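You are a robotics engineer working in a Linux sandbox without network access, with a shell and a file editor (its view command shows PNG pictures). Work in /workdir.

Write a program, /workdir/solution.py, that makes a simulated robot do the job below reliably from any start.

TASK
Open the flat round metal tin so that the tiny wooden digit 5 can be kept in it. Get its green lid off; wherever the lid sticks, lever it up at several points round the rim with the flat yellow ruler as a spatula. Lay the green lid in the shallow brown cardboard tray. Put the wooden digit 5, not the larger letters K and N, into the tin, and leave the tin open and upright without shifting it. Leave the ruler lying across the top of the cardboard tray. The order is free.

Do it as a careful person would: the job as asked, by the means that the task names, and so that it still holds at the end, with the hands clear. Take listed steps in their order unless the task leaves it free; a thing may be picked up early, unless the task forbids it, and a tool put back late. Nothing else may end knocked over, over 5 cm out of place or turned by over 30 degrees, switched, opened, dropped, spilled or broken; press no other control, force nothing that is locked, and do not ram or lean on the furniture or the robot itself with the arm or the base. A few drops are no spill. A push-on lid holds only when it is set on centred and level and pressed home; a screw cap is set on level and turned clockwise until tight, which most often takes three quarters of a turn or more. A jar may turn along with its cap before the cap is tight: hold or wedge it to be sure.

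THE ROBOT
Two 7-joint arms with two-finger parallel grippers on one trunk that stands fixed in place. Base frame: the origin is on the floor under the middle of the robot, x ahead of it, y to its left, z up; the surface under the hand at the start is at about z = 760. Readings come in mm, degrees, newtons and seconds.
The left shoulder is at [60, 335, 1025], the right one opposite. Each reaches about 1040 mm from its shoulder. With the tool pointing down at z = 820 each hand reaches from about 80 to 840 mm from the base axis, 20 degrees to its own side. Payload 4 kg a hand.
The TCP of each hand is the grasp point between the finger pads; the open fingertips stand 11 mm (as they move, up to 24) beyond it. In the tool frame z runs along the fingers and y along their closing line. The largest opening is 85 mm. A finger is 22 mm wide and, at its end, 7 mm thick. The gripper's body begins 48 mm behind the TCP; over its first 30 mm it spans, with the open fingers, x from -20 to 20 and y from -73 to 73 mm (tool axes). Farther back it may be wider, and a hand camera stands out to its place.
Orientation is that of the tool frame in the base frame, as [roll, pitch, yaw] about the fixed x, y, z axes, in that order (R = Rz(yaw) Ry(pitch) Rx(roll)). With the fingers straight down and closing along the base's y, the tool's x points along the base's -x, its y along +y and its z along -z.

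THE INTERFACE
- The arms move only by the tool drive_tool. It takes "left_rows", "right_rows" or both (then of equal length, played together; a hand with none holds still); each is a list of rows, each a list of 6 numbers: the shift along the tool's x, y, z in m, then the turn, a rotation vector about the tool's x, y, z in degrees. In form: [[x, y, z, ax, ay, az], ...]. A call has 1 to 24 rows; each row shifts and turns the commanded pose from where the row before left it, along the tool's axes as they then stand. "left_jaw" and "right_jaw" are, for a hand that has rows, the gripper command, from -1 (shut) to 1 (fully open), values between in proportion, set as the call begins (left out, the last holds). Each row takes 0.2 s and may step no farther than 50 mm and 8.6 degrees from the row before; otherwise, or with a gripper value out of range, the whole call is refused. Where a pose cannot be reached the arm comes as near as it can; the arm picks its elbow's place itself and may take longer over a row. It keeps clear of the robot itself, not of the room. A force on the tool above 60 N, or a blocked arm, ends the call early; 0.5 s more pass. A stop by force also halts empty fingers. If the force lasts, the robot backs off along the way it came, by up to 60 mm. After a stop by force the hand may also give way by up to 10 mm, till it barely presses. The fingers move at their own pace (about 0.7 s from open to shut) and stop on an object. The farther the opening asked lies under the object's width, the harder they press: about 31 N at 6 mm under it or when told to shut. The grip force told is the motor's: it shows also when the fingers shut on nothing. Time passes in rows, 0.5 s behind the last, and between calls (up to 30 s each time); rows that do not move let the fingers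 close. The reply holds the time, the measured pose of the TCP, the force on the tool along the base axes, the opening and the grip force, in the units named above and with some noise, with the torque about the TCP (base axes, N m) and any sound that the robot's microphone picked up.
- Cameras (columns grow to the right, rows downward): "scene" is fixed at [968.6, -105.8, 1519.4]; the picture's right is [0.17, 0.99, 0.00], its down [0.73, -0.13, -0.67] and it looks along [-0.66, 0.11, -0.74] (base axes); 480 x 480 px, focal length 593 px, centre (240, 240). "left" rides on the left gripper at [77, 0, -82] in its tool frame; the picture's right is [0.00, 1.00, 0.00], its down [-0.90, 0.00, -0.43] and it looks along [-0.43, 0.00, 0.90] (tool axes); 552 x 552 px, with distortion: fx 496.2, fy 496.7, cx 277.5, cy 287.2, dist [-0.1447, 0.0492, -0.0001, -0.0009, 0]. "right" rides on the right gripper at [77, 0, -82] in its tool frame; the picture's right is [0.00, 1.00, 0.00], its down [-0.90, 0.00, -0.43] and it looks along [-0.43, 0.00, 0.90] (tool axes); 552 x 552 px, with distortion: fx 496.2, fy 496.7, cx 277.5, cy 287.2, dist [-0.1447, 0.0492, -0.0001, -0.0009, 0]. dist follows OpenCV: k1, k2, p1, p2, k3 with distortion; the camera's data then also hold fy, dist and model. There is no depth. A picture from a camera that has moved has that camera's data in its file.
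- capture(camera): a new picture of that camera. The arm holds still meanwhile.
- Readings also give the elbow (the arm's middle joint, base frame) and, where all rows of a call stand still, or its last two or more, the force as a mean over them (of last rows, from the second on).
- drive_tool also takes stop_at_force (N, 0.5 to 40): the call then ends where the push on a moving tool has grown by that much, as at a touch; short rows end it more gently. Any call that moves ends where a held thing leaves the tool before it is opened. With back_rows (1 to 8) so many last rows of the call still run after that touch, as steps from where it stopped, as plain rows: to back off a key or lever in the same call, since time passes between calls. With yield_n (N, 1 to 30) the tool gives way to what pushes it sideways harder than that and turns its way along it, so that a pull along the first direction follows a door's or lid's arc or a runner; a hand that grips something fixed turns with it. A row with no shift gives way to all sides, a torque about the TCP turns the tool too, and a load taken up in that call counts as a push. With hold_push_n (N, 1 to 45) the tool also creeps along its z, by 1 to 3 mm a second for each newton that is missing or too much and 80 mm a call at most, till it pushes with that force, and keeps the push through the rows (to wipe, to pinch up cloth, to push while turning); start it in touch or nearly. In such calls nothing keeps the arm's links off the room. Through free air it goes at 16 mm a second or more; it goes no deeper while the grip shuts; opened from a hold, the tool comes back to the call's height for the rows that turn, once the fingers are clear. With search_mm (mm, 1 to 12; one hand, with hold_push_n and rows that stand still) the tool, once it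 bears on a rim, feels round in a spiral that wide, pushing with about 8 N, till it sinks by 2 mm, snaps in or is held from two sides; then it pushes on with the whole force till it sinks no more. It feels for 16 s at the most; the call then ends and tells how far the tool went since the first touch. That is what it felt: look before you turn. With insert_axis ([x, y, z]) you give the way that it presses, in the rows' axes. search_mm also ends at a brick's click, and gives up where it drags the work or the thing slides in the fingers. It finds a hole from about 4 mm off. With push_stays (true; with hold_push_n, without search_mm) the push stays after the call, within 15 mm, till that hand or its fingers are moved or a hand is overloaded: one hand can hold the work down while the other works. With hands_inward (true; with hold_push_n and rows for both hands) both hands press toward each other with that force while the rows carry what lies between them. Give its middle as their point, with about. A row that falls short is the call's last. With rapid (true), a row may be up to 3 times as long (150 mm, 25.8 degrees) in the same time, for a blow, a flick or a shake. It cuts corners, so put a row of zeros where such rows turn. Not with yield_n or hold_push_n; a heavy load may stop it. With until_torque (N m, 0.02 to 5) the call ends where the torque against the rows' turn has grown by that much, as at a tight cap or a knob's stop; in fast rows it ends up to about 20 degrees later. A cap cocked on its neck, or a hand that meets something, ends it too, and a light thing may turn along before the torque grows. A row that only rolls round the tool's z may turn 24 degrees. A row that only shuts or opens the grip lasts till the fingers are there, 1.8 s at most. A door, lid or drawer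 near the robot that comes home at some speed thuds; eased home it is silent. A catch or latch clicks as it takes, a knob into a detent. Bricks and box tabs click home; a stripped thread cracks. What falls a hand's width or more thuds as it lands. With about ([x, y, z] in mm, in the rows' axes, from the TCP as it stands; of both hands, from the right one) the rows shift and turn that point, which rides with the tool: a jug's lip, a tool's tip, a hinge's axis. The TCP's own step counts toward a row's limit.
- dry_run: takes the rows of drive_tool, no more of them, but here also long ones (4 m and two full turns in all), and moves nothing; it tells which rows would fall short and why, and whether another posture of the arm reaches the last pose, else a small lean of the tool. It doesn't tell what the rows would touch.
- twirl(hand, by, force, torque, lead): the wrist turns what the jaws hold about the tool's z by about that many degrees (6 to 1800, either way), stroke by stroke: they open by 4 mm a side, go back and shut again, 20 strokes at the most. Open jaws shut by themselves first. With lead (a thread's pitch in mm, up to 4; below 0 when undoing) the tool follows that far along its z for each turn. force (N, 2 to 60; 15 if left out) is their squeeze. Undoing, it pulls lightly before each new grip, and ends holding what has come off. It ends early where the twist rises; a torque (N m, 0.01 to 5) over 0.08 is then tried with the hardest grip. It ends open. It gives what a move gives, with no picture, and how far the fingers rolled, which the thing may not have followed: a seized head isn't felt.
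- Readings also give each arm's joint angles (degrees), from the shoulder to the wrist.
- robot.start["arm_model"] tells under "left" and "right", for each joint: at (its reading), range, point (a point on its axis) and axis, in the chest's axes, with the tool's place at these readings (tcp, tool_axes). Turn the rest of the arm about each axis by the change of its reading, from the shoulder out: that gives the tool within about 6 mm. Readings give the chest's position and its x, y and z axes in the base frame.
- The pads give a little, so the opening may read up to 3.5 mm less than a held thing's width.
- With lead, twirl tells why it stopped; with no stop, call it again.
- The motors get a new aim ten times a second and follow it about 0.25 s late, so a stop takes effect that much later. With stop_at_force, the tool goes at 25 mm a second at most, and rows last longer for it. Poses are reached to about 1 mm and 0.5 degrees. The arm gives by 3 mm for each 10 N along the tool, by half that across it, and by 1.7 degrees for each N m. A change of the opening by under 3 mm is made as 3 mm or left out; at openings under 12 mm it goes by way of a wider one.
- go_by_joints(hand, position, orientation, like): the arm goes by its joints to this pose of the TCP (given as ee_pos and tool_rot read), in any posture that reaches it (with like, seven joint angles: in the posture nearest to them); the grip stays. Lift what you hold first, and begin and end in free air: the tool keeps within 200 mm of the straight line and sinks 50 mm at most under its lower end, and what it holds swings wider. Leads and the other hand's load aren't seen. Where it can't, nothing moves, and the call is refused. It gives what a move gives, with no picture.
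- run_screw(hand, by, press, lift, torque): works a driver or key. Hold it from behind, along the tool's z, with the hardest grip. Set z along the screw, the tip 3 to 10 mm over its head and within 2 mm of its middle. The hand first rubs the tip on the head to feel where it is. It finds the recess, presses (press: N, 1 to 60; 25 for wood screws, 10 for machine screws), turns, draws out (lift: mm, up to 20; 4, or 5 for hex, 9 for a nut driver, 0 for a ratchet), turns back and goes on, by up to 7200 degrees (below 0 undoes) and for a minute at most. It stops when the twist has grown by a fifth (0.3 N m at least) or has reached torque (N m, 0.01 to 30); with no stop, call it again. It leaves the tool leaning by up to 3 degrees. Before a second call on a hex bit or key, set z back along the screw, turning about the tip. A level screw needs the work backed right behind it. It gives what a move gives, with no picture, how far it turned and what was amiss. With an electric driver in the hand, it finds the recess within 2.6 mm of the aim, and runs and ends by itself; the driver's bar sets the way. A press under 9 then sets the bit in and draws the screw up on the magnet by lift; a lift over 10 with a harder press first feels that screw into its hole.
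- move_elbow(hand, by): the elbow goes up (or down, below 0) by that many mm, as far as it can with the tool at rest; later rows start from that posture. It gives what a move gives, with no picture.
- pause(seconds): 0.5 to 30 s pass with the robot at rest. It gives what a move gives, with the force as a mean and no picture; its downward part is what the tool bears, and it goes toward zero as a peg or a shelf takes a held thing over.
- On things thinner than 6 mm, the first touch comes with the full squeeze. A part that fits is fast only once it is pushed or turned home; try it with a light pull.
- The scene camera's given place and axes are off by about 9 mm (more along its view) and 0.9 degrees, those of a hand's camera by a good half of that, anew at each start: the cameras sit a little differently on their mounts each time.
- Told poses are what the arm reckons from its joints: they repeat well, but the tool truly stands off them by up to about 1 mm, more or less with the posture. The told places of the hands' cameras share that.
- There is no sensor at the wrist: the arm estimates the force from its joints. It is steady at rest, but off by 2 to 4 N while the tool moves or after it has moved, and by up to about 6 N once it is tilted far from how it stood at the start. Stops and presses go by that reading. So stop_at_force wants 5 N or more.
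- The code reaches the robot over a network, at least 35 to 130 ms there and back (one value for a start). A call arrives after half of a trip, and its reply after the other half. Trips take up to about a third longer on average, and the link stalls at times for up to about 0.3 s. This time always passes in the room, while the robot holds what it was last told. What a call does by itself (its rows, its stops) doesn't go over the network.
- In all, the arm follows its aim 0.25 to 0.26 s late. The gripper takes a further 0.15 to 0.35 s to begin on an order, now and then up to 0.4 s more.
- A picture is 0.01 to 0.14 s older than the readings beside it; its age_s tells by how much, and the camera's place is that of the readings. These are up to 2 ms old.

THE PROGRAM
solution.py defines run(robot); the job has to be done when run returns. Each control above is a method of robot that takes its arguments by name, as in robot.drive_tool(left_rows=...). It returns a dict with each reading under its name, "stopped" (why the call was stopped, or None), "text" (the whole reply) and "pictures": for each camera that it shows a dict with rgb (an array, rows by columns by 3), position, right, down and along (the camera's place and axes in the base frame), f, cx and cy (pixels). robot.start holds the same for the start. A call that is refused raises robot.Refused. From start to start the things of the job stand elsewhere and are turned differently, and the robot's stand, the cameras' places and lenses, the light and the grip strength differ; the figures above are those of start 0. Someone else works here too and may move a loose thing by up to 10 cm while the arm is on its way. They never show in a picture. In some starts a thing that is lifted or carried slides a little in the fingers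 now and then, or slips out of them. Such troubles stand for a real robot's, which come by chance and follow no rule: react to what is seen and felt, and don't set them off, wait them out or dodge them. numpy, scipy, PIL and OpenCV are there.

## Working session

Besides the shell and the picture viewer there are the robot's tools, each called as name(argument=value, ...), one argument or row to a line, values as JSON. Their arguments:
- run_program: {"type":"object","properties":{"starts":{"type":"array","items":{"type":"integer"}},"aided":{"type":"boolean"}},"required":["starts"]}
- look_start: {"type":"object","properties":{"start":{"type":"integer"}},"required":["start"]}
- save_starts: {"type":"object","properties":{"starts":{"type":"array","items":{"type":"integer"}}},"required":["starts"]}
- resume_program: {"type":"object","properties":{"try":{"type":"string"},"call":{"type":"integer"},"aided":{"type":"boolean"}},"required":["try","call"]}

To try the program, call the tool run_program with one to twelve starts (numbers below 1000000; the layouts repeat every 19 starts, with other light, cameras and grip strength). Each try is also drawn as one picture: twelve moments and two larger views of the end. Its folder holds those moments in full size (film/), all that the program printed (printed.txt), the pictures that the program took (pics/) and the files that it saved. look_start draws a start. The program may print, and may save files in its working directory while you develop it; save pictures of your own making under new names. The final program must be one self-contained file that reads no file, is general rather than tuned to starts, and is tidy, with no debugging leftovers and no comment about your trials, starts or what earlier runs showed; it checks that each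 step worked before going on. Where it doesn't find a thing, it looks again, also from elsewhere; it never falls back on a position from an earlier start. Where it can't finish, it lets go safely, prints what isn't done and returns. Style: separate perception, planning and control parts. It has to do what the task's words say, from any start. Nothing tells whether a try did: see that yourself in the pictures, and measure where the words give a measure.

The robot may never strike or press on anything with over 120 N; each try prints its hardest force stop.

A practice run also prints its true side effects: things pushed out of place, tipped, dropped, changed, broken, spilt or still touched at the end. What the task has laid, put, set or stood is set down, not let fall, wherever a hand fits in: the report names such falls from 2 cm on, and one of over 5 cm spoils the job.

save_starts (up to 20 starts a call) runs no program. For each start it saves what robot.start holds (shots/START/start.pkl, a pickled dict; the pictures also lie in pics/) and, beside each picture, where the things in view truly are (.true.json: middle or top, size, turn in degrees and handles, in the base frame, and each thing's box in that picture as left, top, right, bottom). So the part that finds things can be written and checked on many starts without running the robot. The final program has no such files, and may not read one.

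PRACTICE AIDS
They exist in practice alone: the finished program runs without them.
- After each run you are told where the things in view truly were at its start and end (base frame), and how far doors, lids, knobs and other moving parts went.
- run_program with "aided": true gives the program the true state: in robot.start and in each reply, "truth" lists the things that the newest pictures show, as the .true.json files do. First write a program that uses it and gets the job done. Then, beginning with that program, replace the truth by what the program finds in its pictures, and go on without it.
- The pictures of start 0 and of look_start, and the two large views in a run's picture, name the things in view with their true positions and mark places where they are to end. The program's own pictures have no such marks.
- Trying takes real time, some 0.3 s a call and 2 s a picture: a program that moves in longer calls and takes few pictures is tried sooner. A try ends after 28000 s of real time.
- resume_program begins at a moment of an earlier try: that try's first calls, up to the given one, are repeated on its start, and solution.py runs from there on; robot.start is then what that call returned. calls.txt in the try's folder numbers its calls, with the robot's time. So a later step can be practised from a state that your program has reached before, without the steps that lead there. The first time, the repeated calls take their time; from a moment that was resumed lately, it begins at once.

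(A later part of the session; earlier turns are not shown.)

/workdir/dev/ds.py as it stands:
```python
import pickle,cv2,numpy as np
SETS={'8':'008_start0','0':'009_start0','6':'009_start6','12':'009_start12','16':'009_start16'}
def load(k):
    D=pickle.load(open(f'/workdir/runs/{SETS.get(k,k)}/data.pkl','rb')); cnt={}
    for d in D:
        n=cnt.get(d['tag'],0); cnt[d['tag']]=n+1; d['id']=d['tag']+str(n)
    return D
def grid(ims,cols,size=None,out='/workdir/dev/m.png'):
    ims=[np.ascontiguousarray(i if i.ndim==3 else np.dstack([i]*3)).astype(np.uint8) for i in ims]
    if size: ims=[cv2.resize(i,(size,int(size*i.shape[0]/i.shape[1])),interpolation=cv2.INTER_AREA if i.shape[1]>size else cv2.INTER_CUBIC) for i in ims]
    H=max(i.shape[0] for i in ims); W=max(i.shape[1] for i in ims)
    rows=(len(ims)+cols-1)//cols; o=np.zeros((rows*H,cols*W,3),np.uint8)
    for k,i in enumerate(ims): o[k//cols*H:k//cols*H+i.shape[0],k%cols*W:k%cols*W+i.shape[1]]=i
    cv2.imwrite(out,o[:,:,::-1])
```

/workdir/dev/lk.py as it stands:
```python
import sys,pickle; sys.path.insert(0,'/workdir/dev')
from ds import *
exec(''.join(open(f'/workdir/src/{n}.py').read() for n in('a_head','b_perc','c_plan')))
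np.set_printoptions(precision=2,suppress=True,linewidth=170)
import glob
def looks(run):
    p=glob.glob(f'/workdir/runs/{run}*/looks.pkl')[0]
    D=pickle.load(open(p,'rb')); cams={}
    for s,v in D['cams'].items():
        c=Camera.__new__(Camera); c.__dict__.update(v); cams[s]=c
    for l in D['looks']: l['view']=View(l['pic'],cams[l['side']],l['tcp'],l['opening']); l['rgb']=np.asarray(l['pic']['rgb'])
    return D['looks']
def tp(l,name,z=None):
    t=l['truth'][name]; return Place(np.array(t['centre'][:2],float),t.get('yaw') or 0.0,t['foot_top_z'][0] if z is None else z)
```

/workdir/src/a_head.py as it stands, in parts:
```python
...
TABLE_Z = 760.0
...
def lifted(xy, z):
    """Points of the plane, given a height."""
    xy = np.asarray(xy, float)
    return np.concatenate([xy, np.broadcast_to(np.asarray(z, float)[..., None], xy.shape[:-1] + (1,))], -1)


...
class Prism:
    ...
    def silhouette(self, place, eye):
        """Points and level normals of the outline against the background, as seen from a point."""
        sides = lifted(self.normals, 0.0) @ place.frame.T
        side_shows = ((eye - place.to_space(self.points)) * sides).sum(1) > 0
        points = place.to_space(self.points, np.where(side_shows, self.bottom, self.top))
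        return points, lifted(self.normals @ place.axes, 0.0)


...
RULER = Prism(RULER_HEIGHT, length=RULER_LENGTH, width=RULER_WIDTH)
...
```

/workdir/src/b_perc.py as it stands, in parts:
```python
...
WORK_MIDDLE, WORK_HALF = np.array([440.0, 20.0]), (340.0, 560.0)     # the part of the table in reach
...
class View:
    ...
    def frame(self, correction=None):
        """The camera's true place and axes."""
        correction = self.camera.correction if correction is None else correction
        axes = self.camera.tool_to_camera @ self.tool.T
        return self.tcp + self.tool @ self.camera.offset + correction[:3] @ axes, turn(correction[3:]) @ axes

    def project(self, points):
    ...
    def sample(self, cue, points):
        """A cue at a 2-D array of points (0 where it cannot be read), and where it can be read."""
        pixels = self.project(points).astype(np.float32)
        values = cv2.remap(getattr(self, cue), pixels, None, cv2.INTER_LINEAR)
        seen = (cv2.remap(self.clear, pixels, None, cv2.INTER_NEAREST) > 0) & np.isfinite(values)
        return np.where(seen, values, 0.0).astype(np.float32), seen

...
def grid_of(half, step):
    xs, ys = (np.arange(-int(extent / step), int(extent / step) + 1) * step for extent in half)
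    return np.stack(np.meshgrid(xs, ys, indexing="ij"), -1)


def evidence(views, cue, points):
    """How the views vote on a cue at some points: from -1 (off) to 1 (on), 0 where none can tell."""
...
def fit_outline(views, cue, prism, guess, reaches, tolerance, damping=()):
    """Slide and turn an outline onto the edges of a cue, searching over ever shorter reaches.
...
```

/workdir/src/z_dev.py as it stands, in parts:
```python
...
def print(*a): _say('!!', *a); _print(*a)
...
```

```bash
cd /workdir && sed -n '86,215p' runs/015_start47/log.txt | cut -c1-120 | grep -E 't=|plan' | awk '{print}' | sed -E 's/ j=.*//; s/ g=.*//' | head -100; ls runs/015_start47/film
```

```text
 66 t=105 prise l n=8 p=[399.2, -12.6, 794.4] yaw=9.9 F=[-0.3, 1.6, -1.1] w=33.9
 67 t=107 prise l n=5 p=[397.7, -12.0, 798.9] yaw=10.3 F=[0.2, 1.2, -0.9] w=33.9
 69 t=110 prise l n=11 p=[386.2, -13.7, 794.7] yaw=10.0 F=[0.1, 1.5, -0.1] w=33.9
 70 t=113 lever_lid l n=16 p=[404.2, 60.2, 799.1] yaw=-42.4 F=[-0.9, 2.1, -0.4] w=33.9
 71 t=114 lever_lid l n=3 p=[409.0, 54.7, 794.7] yaw=-42.3 F=[0.6, 2.3, -0.6] w=33.9
 73 t=117 prise l n=9 p=[417.4, 48.5, 794.1] yaw=-42.9 F=[-0.2, 1.5, 0.2] w=33.9
 74 t=118 prise l n=5 p=[417.0, 48.5, 799.0] yaw=-42.4 F=[-0.2, 1.2, -1.3] w=33.9
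 76 t=121 prise l n=12 p=[407.2, 56.7, 793.9] yaw=-42.4 F=[1.7, 0.8, 0.3] w=33.9
 77 t=125 lever_lid l n=16 p=[478.2, 88.4, 800.6] yaw=-95.0 F=[0.5, 1.2, -1.1] w=33.9
 78 t=126 lever_lid l n=4 p=[476.1, 80.3, 793.9] yaw=-94.9 F=[0.9, 1.9, -1.1] w=33.9
 80 t=129 prise l n=9 p=[475.8, 70.6, 794.1] yaw=-95.4 F=[1.4, 2.2, -1.4] w=33.9
 81 t=130 prise l n=5 p=[476.3, 71.7, 799.4] yaw=-94.9 F=[0.4, 2.3, -2.5] w=33.9
 83 t=134 prise l n=12 p=[476.6, 83.9, 793.9] yaw=-94.9 F=[2.2, 1.2, -1.8] w=33.9
    plan_put_down P(486.1,219.5,yaw 85.1,z 760.0)   
 84 t=135 carry l n=5 p=[476.9, 83.5, 818.0] yaw=-95.1 F=[0.3, 0.9, -2.4] w=33.9
 85 t=137 carry l n=5 p=[476.1, 109.2, 818.5] yaw=-94.6 F=[2.1, 1.8, -1.0] w=33.9
 86 t=139 put_down l n=8 p=[475.8, 108.9, 788.6] yaw=-94.6 F=[1.9, 0.9, -0.5] w=33.9
 87 t=142 put_down l n=9 p=[476.6, 108.7, 783.3] yaw=-94.6 F=[2.3, 0.7, -0.5] w=33.9
 88 t=143 put_down l n=3 p=[476.6, 108.7, 783.3] yaw=-94.6 F=[2.3, 0.6, -0.9] w=40.0
 89 t=145 withdraw l n=5 p=[476.8, 108.7, 795.3] yaw=-94.6 F=[0.3, 1.9, -1.2] w=40.0
 90 t=146 withdraw l n=4 p=[475.7, 109.0, 845.5] yaw=-94.6 F=[1.0, 2.6, -1.3] w=40.0
    plan_lid_transfer (G(r,[0. 0.],turn 230,w 66.0,d -1.0),P(355.0,-178.0,yaw -363.4,z 764.0))   
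 91 t=149 park l n=11 p=[450.6, 480.0, 960.8] yaw=-50.2 F=[0.0, 0.1, -1.7] w=40.0
 92 t=152 close_in r n=13 p=[469.8, 1.4, 865.4] yaw=50.0 F=[-0.5, -0.3, -0.7] w=85.1
 93 t=153 close_in r n=3 p=[469.5, 0.9, 865.5] yaw=50.0 F=[0.1, -0.5, -0.9] w=80.1
 95 t=154 close_in r n=2 p=[469.6, -0.8, 831.4] yaw=49.9 F=[0.0, -0.9, -0.3] w=80.1
 96 t=156 close_in r n=6 p=[470.0, -0.4, 808.0] yaw=50.0 F=[-1.2, -1.3, 1.1] w=80.1
 98 t=157 take r n=3 p=[469.1, -1.0, 800.4] yaw=50.0 F=[0.3, -0.2, -1.0] w=80.1
 99 t=159 take r n=6 p=[469.1, -0.9, 789.6] yaw=50.0 F=[0.7, -0.7, 1.8] w=80.1
100 t=161 take r n=3 p=[469.1, -0.8, 789.8] yaw=50.0 F=[0.7, -0.7, 1.8] w=66.1
101 t=162 take r n=5 p=[468.9, -1.1, 796.6] yaw=50.0 F=[-0.6, -0.4, -0.8] w=66.1
102 t=164 carry r n=4 p=[469.4, -1.1, 812.5] yaw=50.0 F=[1.1, -0.7, -1.1] w=66.1
103 t=166 carry r n=7 p=[437.7, -37.6, 812.2] yaw=50.0 F=[0.4, 1.4, -0.2] w=66.1
105 t=166 carry r n=2 p=[437.8, -37.9, 811.9] yaw=50.0 F=[0.9, -1.2, -0.6] w=66.1
106 t=170 carry r n=12 p=[355.8, -178.1, 813.0] yaw=46.9 F=[-1.3, -1.9, 1.4] w=66.1
107 t=171 move_lid r n=7 p=[355.6, -178.5, 786.5] yaw=46.9 F=[-1.9, -0.2, 1.0] w=66.1
108 t=174 move_lid r n=10 p=[355.7, -178.3, 783.6] yaw=46.9 F=[-2.1, -0.7, 1.2] w=66.1
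109 t=175 move_lid r n=3 p=[355.7, -178.4, 783.6] yaw=46.9 F=[-1.8, -0.8, 0.7] w=73.9
110 t=177 withdraw r n=5 p=[356.3, -178.4, 795.8] yaw=46.9 F=[-1.9, -1.5, -0.4] w=73.9
111 t=178 withdraw r n=4 p=[355.9, -179.0, 845.0] yaw=46.9 F=[-1.8, 0.5, -0.9] w=73.9
112 t=181 look_from r n=12 p=[410.5, -208.6, 969.8] yaw=-20.8 F=[-2.3, 0.2, 0.0] w=73.9
113 t=183 look_from r n=3 p=[410.5, -208.6, 969.8] yaw=-21.3 F=[-2.3, 1.0, 0.1] w=85.1
115 t=184 look_from r n=2 p=[393.1, -190.8, 970.5] yaw=-17.0 F=[0.1, -0.8, 0.5] w=85.1
117 t=187 look_from r n=13 p=[367.7, -139.9, 969.7] yaw=73.1 F=[-0.1, 0.5, 1.0] w=85.1
    plan_ruler_transfer (G(l,[0. 0.],turn 0,w 34.0,d 0.0),P(373.4,-195.2,yaw 406.5,z 785.0))   
119 t=190 park r n=9 p=[448.9, -481.0, 959.4] yaw=49.9 F=[-0.6, -0.3, 0.9] w=85.1
120 t=193 close_in l n=9 p=[485.3, 218.8, 864.9] yaw=-94.6 F=[0.3, 2.1, -0.9] w=40.0
121 t=194 close_in l n=3 p=[485.2, 219.1, 865.1] yaw=-94.6 F=[0.2, 2.1, -0.8] w=40.0
123 t=195 close_in l n=2 p=[485.2, 218.8, 820.8] yaw=-94.5 F=[1.0, 1.4, 0.9] w=40.0
124 t=197 close_in l n=6 p=[485.3, 218.7, 796.1] yaw=-94.6 F=[1.1, 0.8, -0.3] w=40.0
126 t=198 take l n=3 p=[485.6, 218.8, 789.2] yaw=-94.6 F=[1.3, 1.8, -0.4] w=40.0
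127 t=201 take l n=15 p=[486.3, 218.9, 782.4] yaw=-94.5 F=[0.6, 0.8, -0.5] w=40.0
128 t=202 take l n=2 p=[486.4, 218.9, 782.5] yaw=-94.5 F=[0.8, 0.9, -1.0] w=40.0
129 t=203 take l n=3 p=[486.5, 219.0, 783.4] yaw=-94.5 F=[0.6, 0.0, 1.9] w=33.9
130 t=205 take l n=5 p=[486.0, 219.1, 788.7] yaw=-94.5 F=[1.3, 1.9, -2.2] w=33.9
131 t=206 carry l n=6 p=[486.2, 218.8, 818.9] yaw=-94.5 F=[0.6, 2.3, -2.5] w=33.9
132 t=212 carry l n=24 p=[291.2, 78.0, 816.7] yaw=-133.5 F=[1.9, 2.0, -0.2] w=33.9
133 t=216 carry l n=19 p=[372.6, -194.8, 817.4] yaw=-133.5 F=[1.3, 2.3, -2.3] w=33.9
134 t=217 lay_ruler l n=2 p=[372.7, -194.6, 813.0] yaw=-133.5 F=[2.2, 2.2, -0.3] w=33.9
135 t=220 lay_ruler l n=13 p=[372.8, -195.0, 808.2] yaw=-133.6 F=[2.4, 1.8, 0.0] w=33.9
136 t=221 lay_ruler l n=3 p=[372.8, -195.0, 808.2] yaw=-133.6 F=[2.5, 1.6, -0.8] w=41.2
137 t=223 withdraw l n=5 p=[372.7, -194.8, 820.1] yaw=-133.6 F=[2.0, 1.6, -1.5] w=41.2
138 t=224 withdraw l n=3 p=[372.8, -194.6, 845.0] yaw=-133.6 F=[0.8, 2.9, -1.5] w=40.9
139 t=226 look_from l n=6 p=[363.2, -234.3, 969.7] yaw=-104.4 F=[1.8, 1.8, -1.4] w=41.2
140 t=228 look_from l n=3 p=[363.3, -234.3, 969.9] yaw=-104.4 F=[1.5, 1.8, -1.3] w=85.1
142 t=229 look_from l n=3 p=[363.2, -234.2, 970.0] yaw=-104.4 F=[1.0, 0.9, -0.7] w=85.1
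144 t=233 look_from l n=14 p=[411.7, -204.5, 969.1] yaw=-14.5 F=[-0.3, 1.2, -0.7] w=85.1
    plan_digit_grip G(r,[0. 0.],turn 270,w 14.0,d 0.0)   
146 t=238 park l n=17 p=[449.7, 480.5, 960.6] yaw=-49.7 F=[0.9, 0.1, -1.2] w=85.1
147 t=240 close_in r n=12 p=[533.4, -163.4, 865.3] yaw=-21.8 F=[-1.7, -0.6, 1.3] w=85.1
148 t=242 close_in r n=3 p=[533.4, -163.5, 865.1] yaw=-21.8 F=[-1.8, -0.7, 1.3] w=21.3
150 t=244 close_in r n=2 p=[533.1, -164.5, 822.3] yaw=-20.3 F=[-0.8, -1.2, 2.1] w=21.3
151 t=245 close_in r n=6 p=[533.3, -165.1, 796.7] yaw=-19.8 F=[-0.7, -0.8, -0.2] w=21.3
153 t=247 take r n=3 p=[533.1, -164.9, 791.2] yaw=-19.8 F=[-1.8, 0.6, 0.1] w=21.3
154 t=248 take r n=2 p=[533.4, -165.1, 790.3] yaw=-20.3 F=[0.4, -0.2, 0.9] w=21.3
155 t=250 take r n=15 p=[533.6, -165.0, 783.7] yaw=-20.3 F=[-1.2, -0.4, 1.9] w=21.3
156 t=252 take r n=2 p=[533.8, -164.9, 783.7] yaw=-20.3 F=[-1.2, -0.3, 3.4] w=21.3
157 t=253 take r n=3 p=[533.8, -165.3, 783.9] yaw=-20.4 F=[-1.4, -0.8, 3.0] w=14.0
158 t=255 take r n=5 p=[534.3, -165.0, 789.7] yaw=-20.3 F=[-0.4, -0.5, 1.4] w=14.0
159 t=256 carry r n=6 p=[534.1, -164.6, 819.5] yaw=-20.4 F=[-1.2, -0.7, 1.0] w=14.0
160 t=260 carry r n=13 p=[469.4, -0.7, 818.5] yaw=-20.4 F=[1.0, -0.3, 0.7] w=14.0
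162 t=261 store_digit r n=4 p=[469.6, -0.9, 806.4] yaw=-20.4 F=[0.3, 0.1, 0.9] w=14.0
163 t=262 store_digit r n=4 p=[469.6, -1.0, 792.7] yaw=-20.4 F=[-0.2, 0.2, 0.6] w=14.0
164 t=265 store_digit r n=8 p=[469.5, -0.7, 787.6] yaw=-20.4 F=[1.1, 0.8, 0.8] w=14.0
165 t=266 store_digit r n=3 p=[469.5, -0.8, 787.5] yaw=-20.4 F=[-0.4, -0.5, 2.3] w=17.1
166 t=267 withdraw r n=5 p=[469.9, -1.1, 798.8] yaw=-20.4 F=[-0.4, 1.5, 1.3] w=17.1
167 t=269 withdraw r n=4 p=[469.6, -0.7, 845.1] yaw=-20.4 F=[-0.6, -1.0, 0.1] w=17.1
168 t=272 look_from r n=11 p=[430.2, -33.6, 849.8] yaw=39.4 F=[0.5, -1.3, 0.5] w=17.1
169 t=274 look_from r n=3 p=[430.1, -33.5, 849.9] yaw=39.4 F=[0.5, -1.3, 0.5] w=85.1
00_0s.png
01_20s.png
02_40s.png
03_62s.png
04_82s.png
05_102s.png
06_125s.png
07_152s.png
08_181s.png
09_203s.png
10_242s.png
11_277s.png
```

View /workdir/runs/015_start47/film.png

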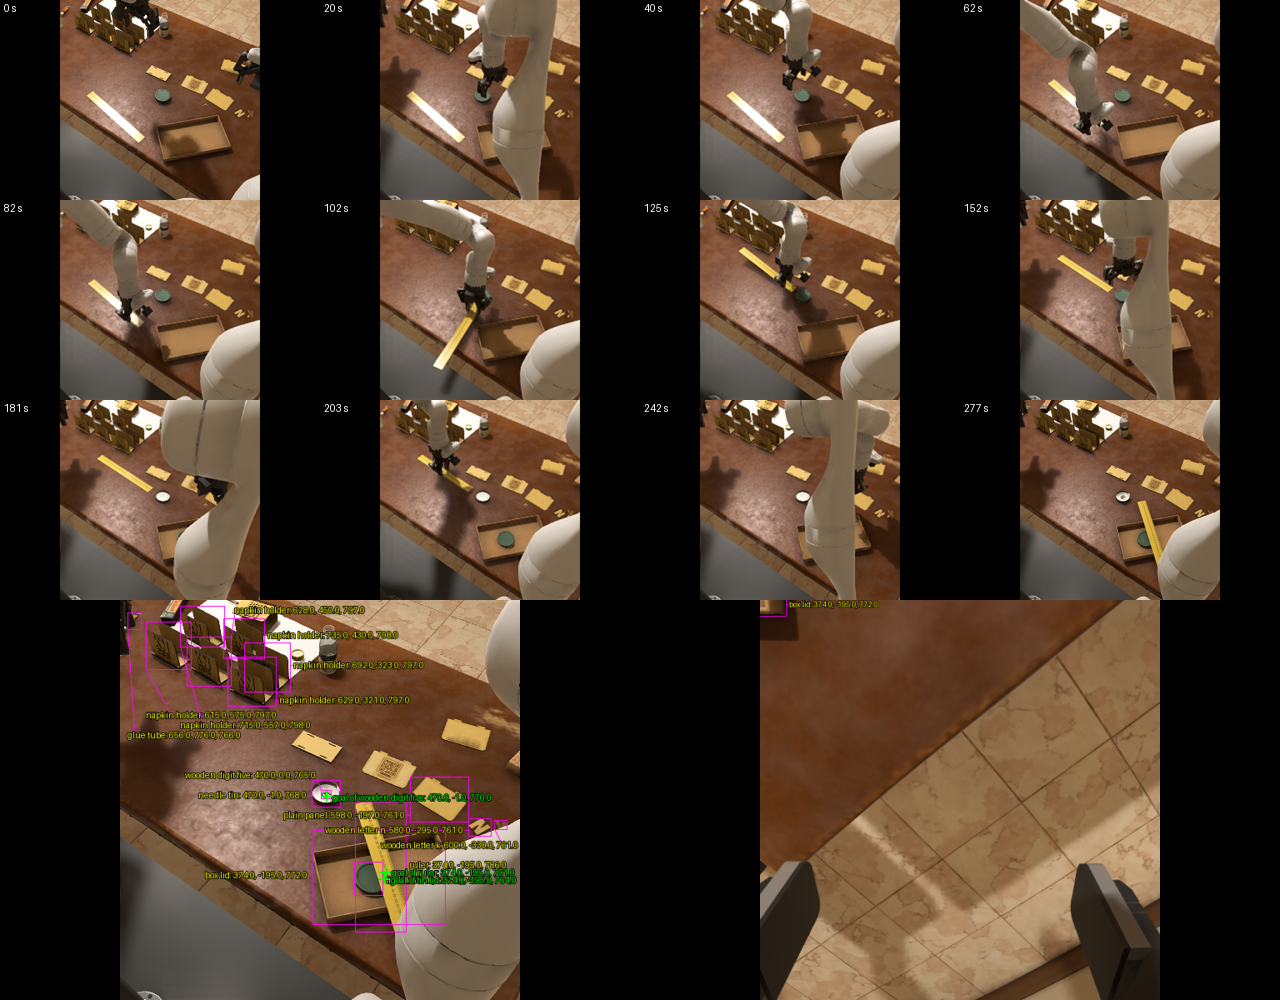

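```bash
cd /workdir && cat > dev/t1.py <<'E'
exec(open('/workdir/dev/lk.py').read())
ims=[]
for n in ('08_181s','09_203s','10_242s'):
    im=cv2.imread(f'/workdir/runs/015_start47/film/{n}.png')[...,::-1]; h=im.shape[0]; ims.append(cv2.resize(im[:h*2//5,h//10:h//2],(480,480),interpolation=cv2.INTER_CUBIC))
for run in ('015_start47','015_start43','015_start45'):
    L=looks(run); vs=[l['view'] for l in L[:16]]
    G=WORK_MIDDLE+grid_of(WORK_HALF,3.0)
    low=evidence(vs,'not_table',lifted(G,TABLE_Z))
    least=np.ones(G.shape[:2],np.float32); n=np.zeros(G.shape[:2])
    for v in vs:
        val,seen=v.sample('not_table',lifted(G,TABLE_Z+30)); val=cv2.dilate(val,np.ones((3,3)))
        least=np.where(seen,np.minimum(least,val),least); n+=seen
    im=np.zeros(G.shape[:2]+(3,),np.uint8); im[...,2]=(low>0.4)*255; im[...,0]=((least>0.5)&(n>0))*255; im[...,1]=(n==0)*110
    im=im[::-1,::-1]; im=np.pad(im,((73,73),(0,0),(0,0)))
    ims.append(cv2.resize(im,(480,480),interpolation=cv2.INTER_NEAREST))
grid(ims,3,480)
E
python3 dev/t1.py
```

```text
(no output)
```

View /workdir/dev/m.png

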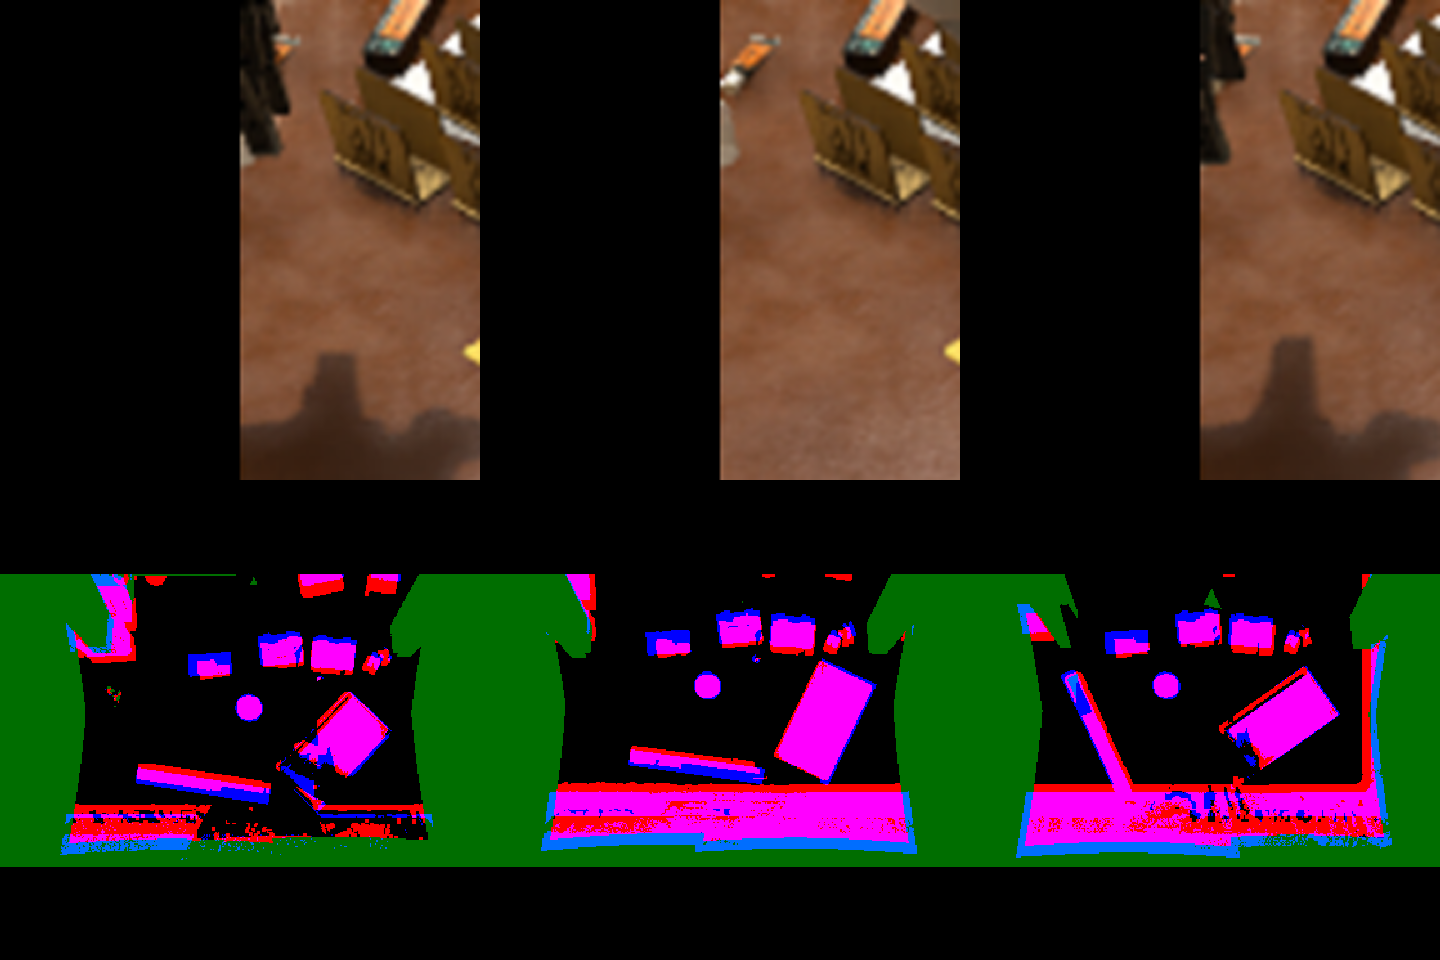

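```bash
cd /workdir && cat > dev/t4.py <<'E'
import re,glob,numpy as np,math
res={'l':[],'r':[]}; 
pat=re.compile(r'^ *(\d+) t=\d+ (\w+) (\w) n=\d+ p=\[(.*?)\] yaw=(\S+) F=\[(.*?)\] w=(\S+) g=(\S+) j=\[(.*?)\]')
for d in sorted(glob.glob('/workdir/runs/01[345]*/log.txt')):
    rows=[m for m in map(pat.match,open(d)) if m]
    for k,m in enumerate(rows):
        p=eval(m[4]); j=eval(m[9]); s=m[3]; sh=(60,335 if s=='l' else -335)
        b=math.degrees(math.atan2(p[1]-sh[1],p[0]-sh[0])); diff=(float(m[5])-b+180)%360-180
        for sg in (1,): res[s].append((diff,j[6],*j))
        if m[2]=='take' and float(m[7])<17 and float(rows[k-1][7])>18:
            print(d[14:25],[ (eval(r[4])[2],eval(r[6])[2]) for r in rows[k-2:k+1]],m[7],m[8])
for s,v in res.items():
    v=np.array(v)
    for sg in (1,-1):
        e=(v[:,0]-sg*v[:,1]+180)%360-180; print(s,sg,np.percentile(e,[0,1,50,99,100]).round())
    print(np.percentile(v[:,2:],[0,50,100],axis=0).round())
E
python3 dev/t4.py; grep -E ' park r' runs/015_start4[0-3]/log.txt | cut -c1-170 | head -5; tail -18 runs/015_start46/log.txt | cut -c1-200
```

```text
013_start21 [(783.9, 2.0), (783.9, 3.8), (784.1, 3.9)] 14.1 20.4
013_start22 [(784.0, 0.5), (784.1, 2.9), (784.2, 2.6)] 14.0 18.9
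014_start29 [(784.2, 2.4), (784.1, 3.6), (784.2, 4.4)] 14.0 22.0
014_start30 [(783.8, 2.8), (783.8, 4.2), (783.9, 3.6)] 14.1 17.7
014_start31 [(784.3, 2.1), (784.2, 3.9), (784.4, 4.3)] 14.0 20.6
014_start32 [(783.8, 2.8), (783.7, 4.6), (783.9, 5.5)] 13.9 15.5
014_start33 [(784.1, 0.9), (784.0, 3.0), (784.3, 2.0)] 14.0 18.2
014_start34 [(784.4, 1.5), (784.4, 2.6), (784.5, 2.7)] 13.9 20.1
014_start35 [(784.0, 1.2), (784.0, 3.3), (784.2, 3.2)] 14.0 18.3
014_start37 [(784.1, 2.1), (784.1, 4.5), (784.3, 3.2)] 14.0 17.5
015_start36 [(784.1, 1.9), (784.1, 3.7), (784.2, 3.9)] 14.0 19.3
015_start36 [(784.2, -0.5), (784.1, 1.7), (784.2, 2.4)] 14.0 17.7
015_start36 [(784.3, -0.3), (784.2, 1.8), (784.4, 1.9)] 14.0 17.0
015_start38 [(784.2, 0.7), (784.2, 2.1), (784.3, 1.4)] 14.0 18.4
015_start40 [(783.9, 1.7), (783.9, 1.6), (784.1, 3.2)] 14.0 19.2
015_start41 [(783.8, -0.1), (783.7, 2.3), (784.0, 2.7)] 14.0 16.7
015_start42 [(784.2, 0.8), (784.2, 2.5), (784.3, 3.7)] 14.0 15.8
015_start43 [(783.9, 0.3), (783.8, 1.5), (786.5, 4.3)] 8.4 0.2
015_start43 [(783.8, -0.2), (783.8, 1.5), (783.8, 1.8)] 14.1 17.4
015_start44 [(784.4, 1.9), (784.4, 3.9), (784.6, 3.0)] 14.0 18.1
015_start45 [(784.0, 1.7), (783.9, 3.7), (784.0, 4.3)] 14.1 20.9
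015_start46 [(783.6, 0.3), (783.7, 1.7), (783.9, 3.3)] 14.1 17.3
015_start47 [(783.7, 1.9), (783.7, 3.4), (783.9, 3.0)] 14.0 19.7
015_start48 [(784.4, 1.4), (784.3, 2.4), (784.1, 3.0)] 14.0 18.6
l 1 [-180. -177.  -18.  176.  179.]
l -1 [-32. -21.   1.  28.  34.]
[[-52.   5. -79.  31. -37.  19. -91.]
 [ 29.  40.   1.  96.   0.  50.  31.]
 [ 68.  65.  36. 131.  40. 118. 157.]]
r 1 [-75. -72.  -9.  15.  29.]
r -1 [-151. -132.  -30.  154.  159.]
[[ -25.   12.  -72.   30.  -60.   22. -176.]
 [  43.   40.   13.   88.  -11.   57.    4.]
 [  79.   67.  118.  129.   36.  118.  165.]]
runs/015_start40/log.txt: 22 t=31 park r n=15 p=[449.5, -480.1, 960.9] yaw=49.8 F=[1.1, -0.5, -1.1] w=85.0 g=0.0 j=[-11, 20, 15, 99, -6, 62, 77]  
runs/015_start40/log.txt:179 t=299 park r n=9 p=[448.7, -480.7, 960.4] yaw=50.0 F=[0.2, 0.4, -1.3] w=85.0 g=0.1 j=[-13, 20, 12, 99, -5, 62, 76]  
runs/015_start41/log.txt: 22 t=31 park r n=15 p=[448.3, -479.5, 958.8] yaw=49.7 F=[-0.5, -0.5, 0.2] w=85.1 g=0.0 j=[-5, 20, 22, 100, -9, 62, 80]  
runs/015_start41/log.txt:132 t=214 park r n=11 p=[450.1, -479.8, 959.0] yaw=49.9 F=[-0.1, -0.6, -0.7] w=85.1 g=0.1 j=[-7, 20, 19, 100, -8, 61, 79]  
runs/015_start42/log.txt: 22 t=29 park r n=14 p=[450.9, -480.5, 960.0] yaw=50.1 F=[-1.6, -0.2, 0.8] w=85.2 g=0.1 j=[-11, 20, 13, 99, -5, 61, 77]  
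145 t=240 carry r n=6 p=[299.0, 166.4, 819.0] yaw=112.0 F=[0.7, -1.1, -0.3] w=14.1 g=16.9 j=[60, 46, -8, 81, 8, 53, 42]  
146 t=244 carry r n=16 p=[470.3, -0.1, 819.9] yaw=112.0 F=[0.0, -0.2, -1.0] w=14.1 g=16.6 j=[33, 44, -10, 87, 9, 50, 66]  
147 look #38
    find_open_tin P(470.2,0.1,yaw 0.0,z 760.0)   needle tin=[470.0, 0.0],90.0,t0,z[760.0, 775.0]
148 t=245 store_digit r n=4 p=[470.4, 0.0, 805.1] yaw=112.0 F=[0.4, -0.1, -0.5] w=14.1 g=17.1 j=[32, 45, -10, 87, 10, 49, 66]  
149 t=246 store_digit r n=2 p=[470.0, 0.1, 806.4] yaw=112.0 F=[-0.1, 0.0, -0.1] w=14.1 g=16.4 j=[33, 45, -10, 88, 10, 48, 66]  
150 t=248 store_digit r n=4 p=[470.2, 0.1, 792.7] yaw=112.0 F=[1.2, -0.2, -0.4] w=14.1 g=16.9 j=[33, 46, -10, 88, 10, 46, 65]  
151 t=250 store_digit r n=8 p=[470.1, 0.7, 787.8] yaw=112.0 F=[-0.6, -1.6, 1.3] w=14.1 g=16.8 j=[34, 47, -9, 88, 8, 46, 67]  
152 t=251 store_digit r n=3 p=[470.5, 0.8, 787.7] yaw=112.0 F=[-0.3, -1.0, 2.3] w=17.3 g=0.5 j=[34, 47, -9, 88, 8, 46, 67]  
153 t=253 withdraw r n=5 p=[469.4, 1.0, 799.0] yaw=112.0 F=[1.0, 0.7, -0.2] w=17.3 g=0.1 j=[33, 46, -9, 88, 8, 48, 67]  
154 t=254 withdraw r n=4 p=[470.1, 0.4, 844.6] yaw=112.0 F=[1.0, -0.7, -1.4] w=17.3 g=0.1 j=[33, 42, -10, 86, 8, 54, 67]  
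155 t=257 look_from r n=13 p=[430.3, -32.8, 849.7] yaw=38.9 F=[0.7, 0.8, 0.0] w=17.3 g=0.0 j=[44, 35, 9, 97, -6, 48, 6]  
156 t=259 look_from r n=3 p=[430.2, -32.8, 849.8] yaw=39.0 F=[1.0, 0.4, -0.7] w=85.1 g=0.0 j=[44, 35, 9, 97, -6, 48, 6]  
157 look #39
    find_open_tin P(467.3,-1.2,yaw 0.0,z 760.0)   needle tin=[467.0, -1.0],91.0,t0,z[760.0, 775.0]
    digit_in_tin True  0.9 wooden digit five=[468.0, -1.0],-158.0,t0,z[764.0, 767.0]
158 t=263 park r n=13 p=[450.9, -479.5, 959.3] yaw=50.0 F=[1.3, -1.6, -1.2] w=85.1 g=0.0 j=[-9, 20, 16, 100, -6, 61, 77]  
!! The job is done.
```

```bash
cd /workdir && cat > dev/t1.py <<'E'
exec(open('/workdir/dev/lk.py').read())
L=looks('015_start43')
ims=[];cs=[]
for i in (41,44):
    l=L[i]; v=l['view']; p=tp(l,'ruler')
    f=fit_outline([v], "yellow", RULER, p, (8, 5, 3), 1.5)
    print(i,l['tcp'].round(),f.place.xy,f.in_sight.mean(),f.agreeing.sum()/f.in_sight.sum(),f.agreeing[RULER.ends].sum(),f.in_sight[RULER.ends].sum())
    im=l['rgb'].copy()
    pts,n=RULER.silhouette(f.place,v.frame()[0]); px=v.project(pts)
    for q,a,s in zip(px,f.agreeing,f.in_sight):
        if s: cv2.circle(im,tuple(q.astype(int)),2,(0,255,0) if a else (255,0,255),-1)
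    ims.append(im); ims.append(np.dstack([(v.yellow*255).astype(np.uint8)]*3)); break
ims.append(L[94]['rgb']); ims.append(L[95]['rgb'])
grid(ims,4,390)
E
python3 dev/t1.py; grep -A14 'did not shut' runs/015_start43/log.txt | cut -c1-170
```

```text
41 [497. 199. 865.] [495.58 197.98] 0.7457627118644068 0.6534090909090909 14 14
!! Trouble: the fingers did not shut on the thing
301 t=551 withdraw r n=5 p=[582.1, -62.5, 794.6] yaw=40.0 F=[0.4, -0.4, -0.1] w=8.4 g=0.1 j=[33, 52, 12, 74, -12, 55, 21]  
302 t=552 withdraw r n=4 p=[582.0, -62.0, 845.3] yaw=40.1 F=[-0.6, -0.5, -0.2] w=8.4 g=0.0 j=[34, 48, 13, 72, -11, 62, 20]  
303 t=555 look_from r n=10 p=[619.5, -74.9, 969.6] yaw=-17.3 F=[0.7, -1.1, -0.5] w=8.4 g=0.1 j=[34, 47, 26, 52, -19, 84, -32]  
304 t=557 look_from r n=3 p=[619.6, -75.0, 969.5] yaw=-17.4 F=[0.6, -1.1, -0.6] w=84.8 g=0.1 j=[34, 47, 26, 52, -19, 84, -32]  
305 look #95
    find_digit P(581.9,-63.1,yaw 310.0,z 760.0)  [(0.96, [582.0, -63.0]), (0.6, [622.0, -237.0]), (0.59, [639.0, 99.0]), (0.48, [605.0, 96.0]), (0.45, [442.0, 61.0]), (0.
    plan_digit_grip G(r,[0. 0.],turn 270,w 14.0,d 0.0)   
306 t=561 close_in r n=10 p=[581.7, -63.5, 864.8] yaw=39.9 F=[-0.5, 0.3, 0.7] w=84.8 g=0.0 j=[33, 47, 13, 70, -10, 64, 20]  
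307 t=563 close_in r n=3 p=[581.7, -63.5, 865.1] yaw=39.9 F=[-0.5, 0.4, 0.6] w=20.8 g=0.1 j=[33, 46, 13, 70, -10, 64, 20]  
308 look #96
    track_digit P(581.9,-63.1,yaw 310.0,z 760.0)   wooden digit five=[582.0, -63.0],-51.0,t0,z[760.0, 763.0]
309 t=564 close_in r n=2 p=[581.4, -63.0, 822.1] yaw=39.9 F=[-0.7, 0.5, -0.8] w=20.8 g=0.1 j=[33, 50, 12, 73, -11, 59, 20]  
310 t=566 close_in r n=6 p=[582.4, -63.0, 797.9] yaw=39.9 F=[0.3, 0.2, 0.2] w=20.8 g=0.0 j=[33, 52, 12, 74, -11, 56, 21]  
311 look #97
```

View /workdir/dev/m.png

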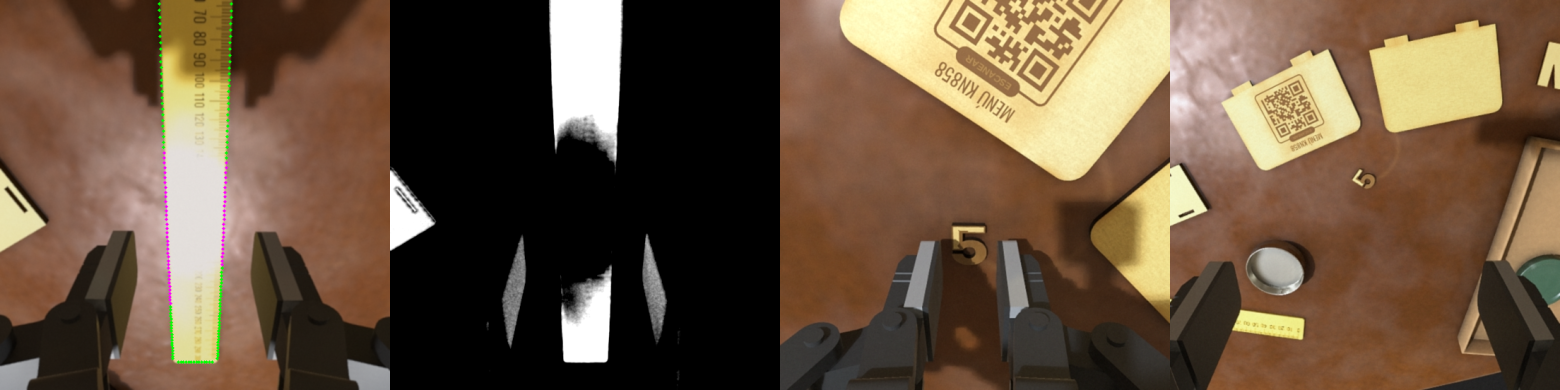

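```bash
cd /workdir && cat > dev/t1.py <<'E'
exec(open('/workdir/dev/lk.py').read())
import os
L=looks('015_start43'); im=L[41]['view'].rgb
print(im[300,200:350:8].round().astype(int).tolist()); print(im[140:460:25,277].round().astype(int).tolist())
for d in sorted(glob.glob('/workdir/runs/01[45]_start*')):
    L=looks(os.path.basename(d)); out=[]
    for s in ('left','right'):
        g=[np.percentile(l['view'].rgb[...,1],99.9) for l in L if l['side']==s]
        out.append((round(max(g[:8])),round(max(g))))
    print(os.path.basename(d)[4:],out,end=' | ')
E
python3 dev/t1.py
```

```text
[[196, 166, 159], [192, 161, 153], [195, 165, 158], [196, 168, 161], [190, 165, 158], [227, 222, 218], [228, 223, 220], [228, 223, 220], [227, 222, 219], [227, 222, 219], [227, 222, 219], [227, 223, 219], [227, 223, 219], [228, 223, 219], [228, 223, 219], [209, 187, 180], [202, 173, 167], [189, 155, 145], [189, 156, 145]]
[[192, 178, 105], [212, 202, 152], [225, 217, 176], [227, 223, 211], [227, 222, 219], [227, 223, 219], [227, 222, 219], [227, 223, 219], [227, 222, 218], [227, 222, 219], [225, 219, 198], [226, 220, 179], [216, 204, 146]]
start29 [(254, 255), (255, 255)] | start30 [(255, 255), (242, 244)] | start31 [(243, 255), (255, 255)] | start32 [(229, 255), (217, 255)] | start33 [(255, 255), (255, 255)] | start34 [(244, 247), (240, 254)] | start35 [(247, 255), (255, 255)] | start36 [(246, 254), (243, 255)] | start37 [(255, 255), (255, 255)] | start36 [(253, 255), (243, 252)] | start38 [(255, 255), (254, 255)] | start39 [(214, 214), (233, 233)] | start40 [(255, 255), (237, 255)] | start41 [(255, 255), (255, 255)] | start42 [(255, 255), (255, 255)] | start43 [(231, 241), (255, 255)] | start44 [(255, 255), (255, 255)] | start45 [(255, 255), (247, 255)] | start46 [(255, 255), (255, 255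)] | start47 [(255, 255), (243, 243)] | start48 [(255, 255), (255, 255)] | 
```

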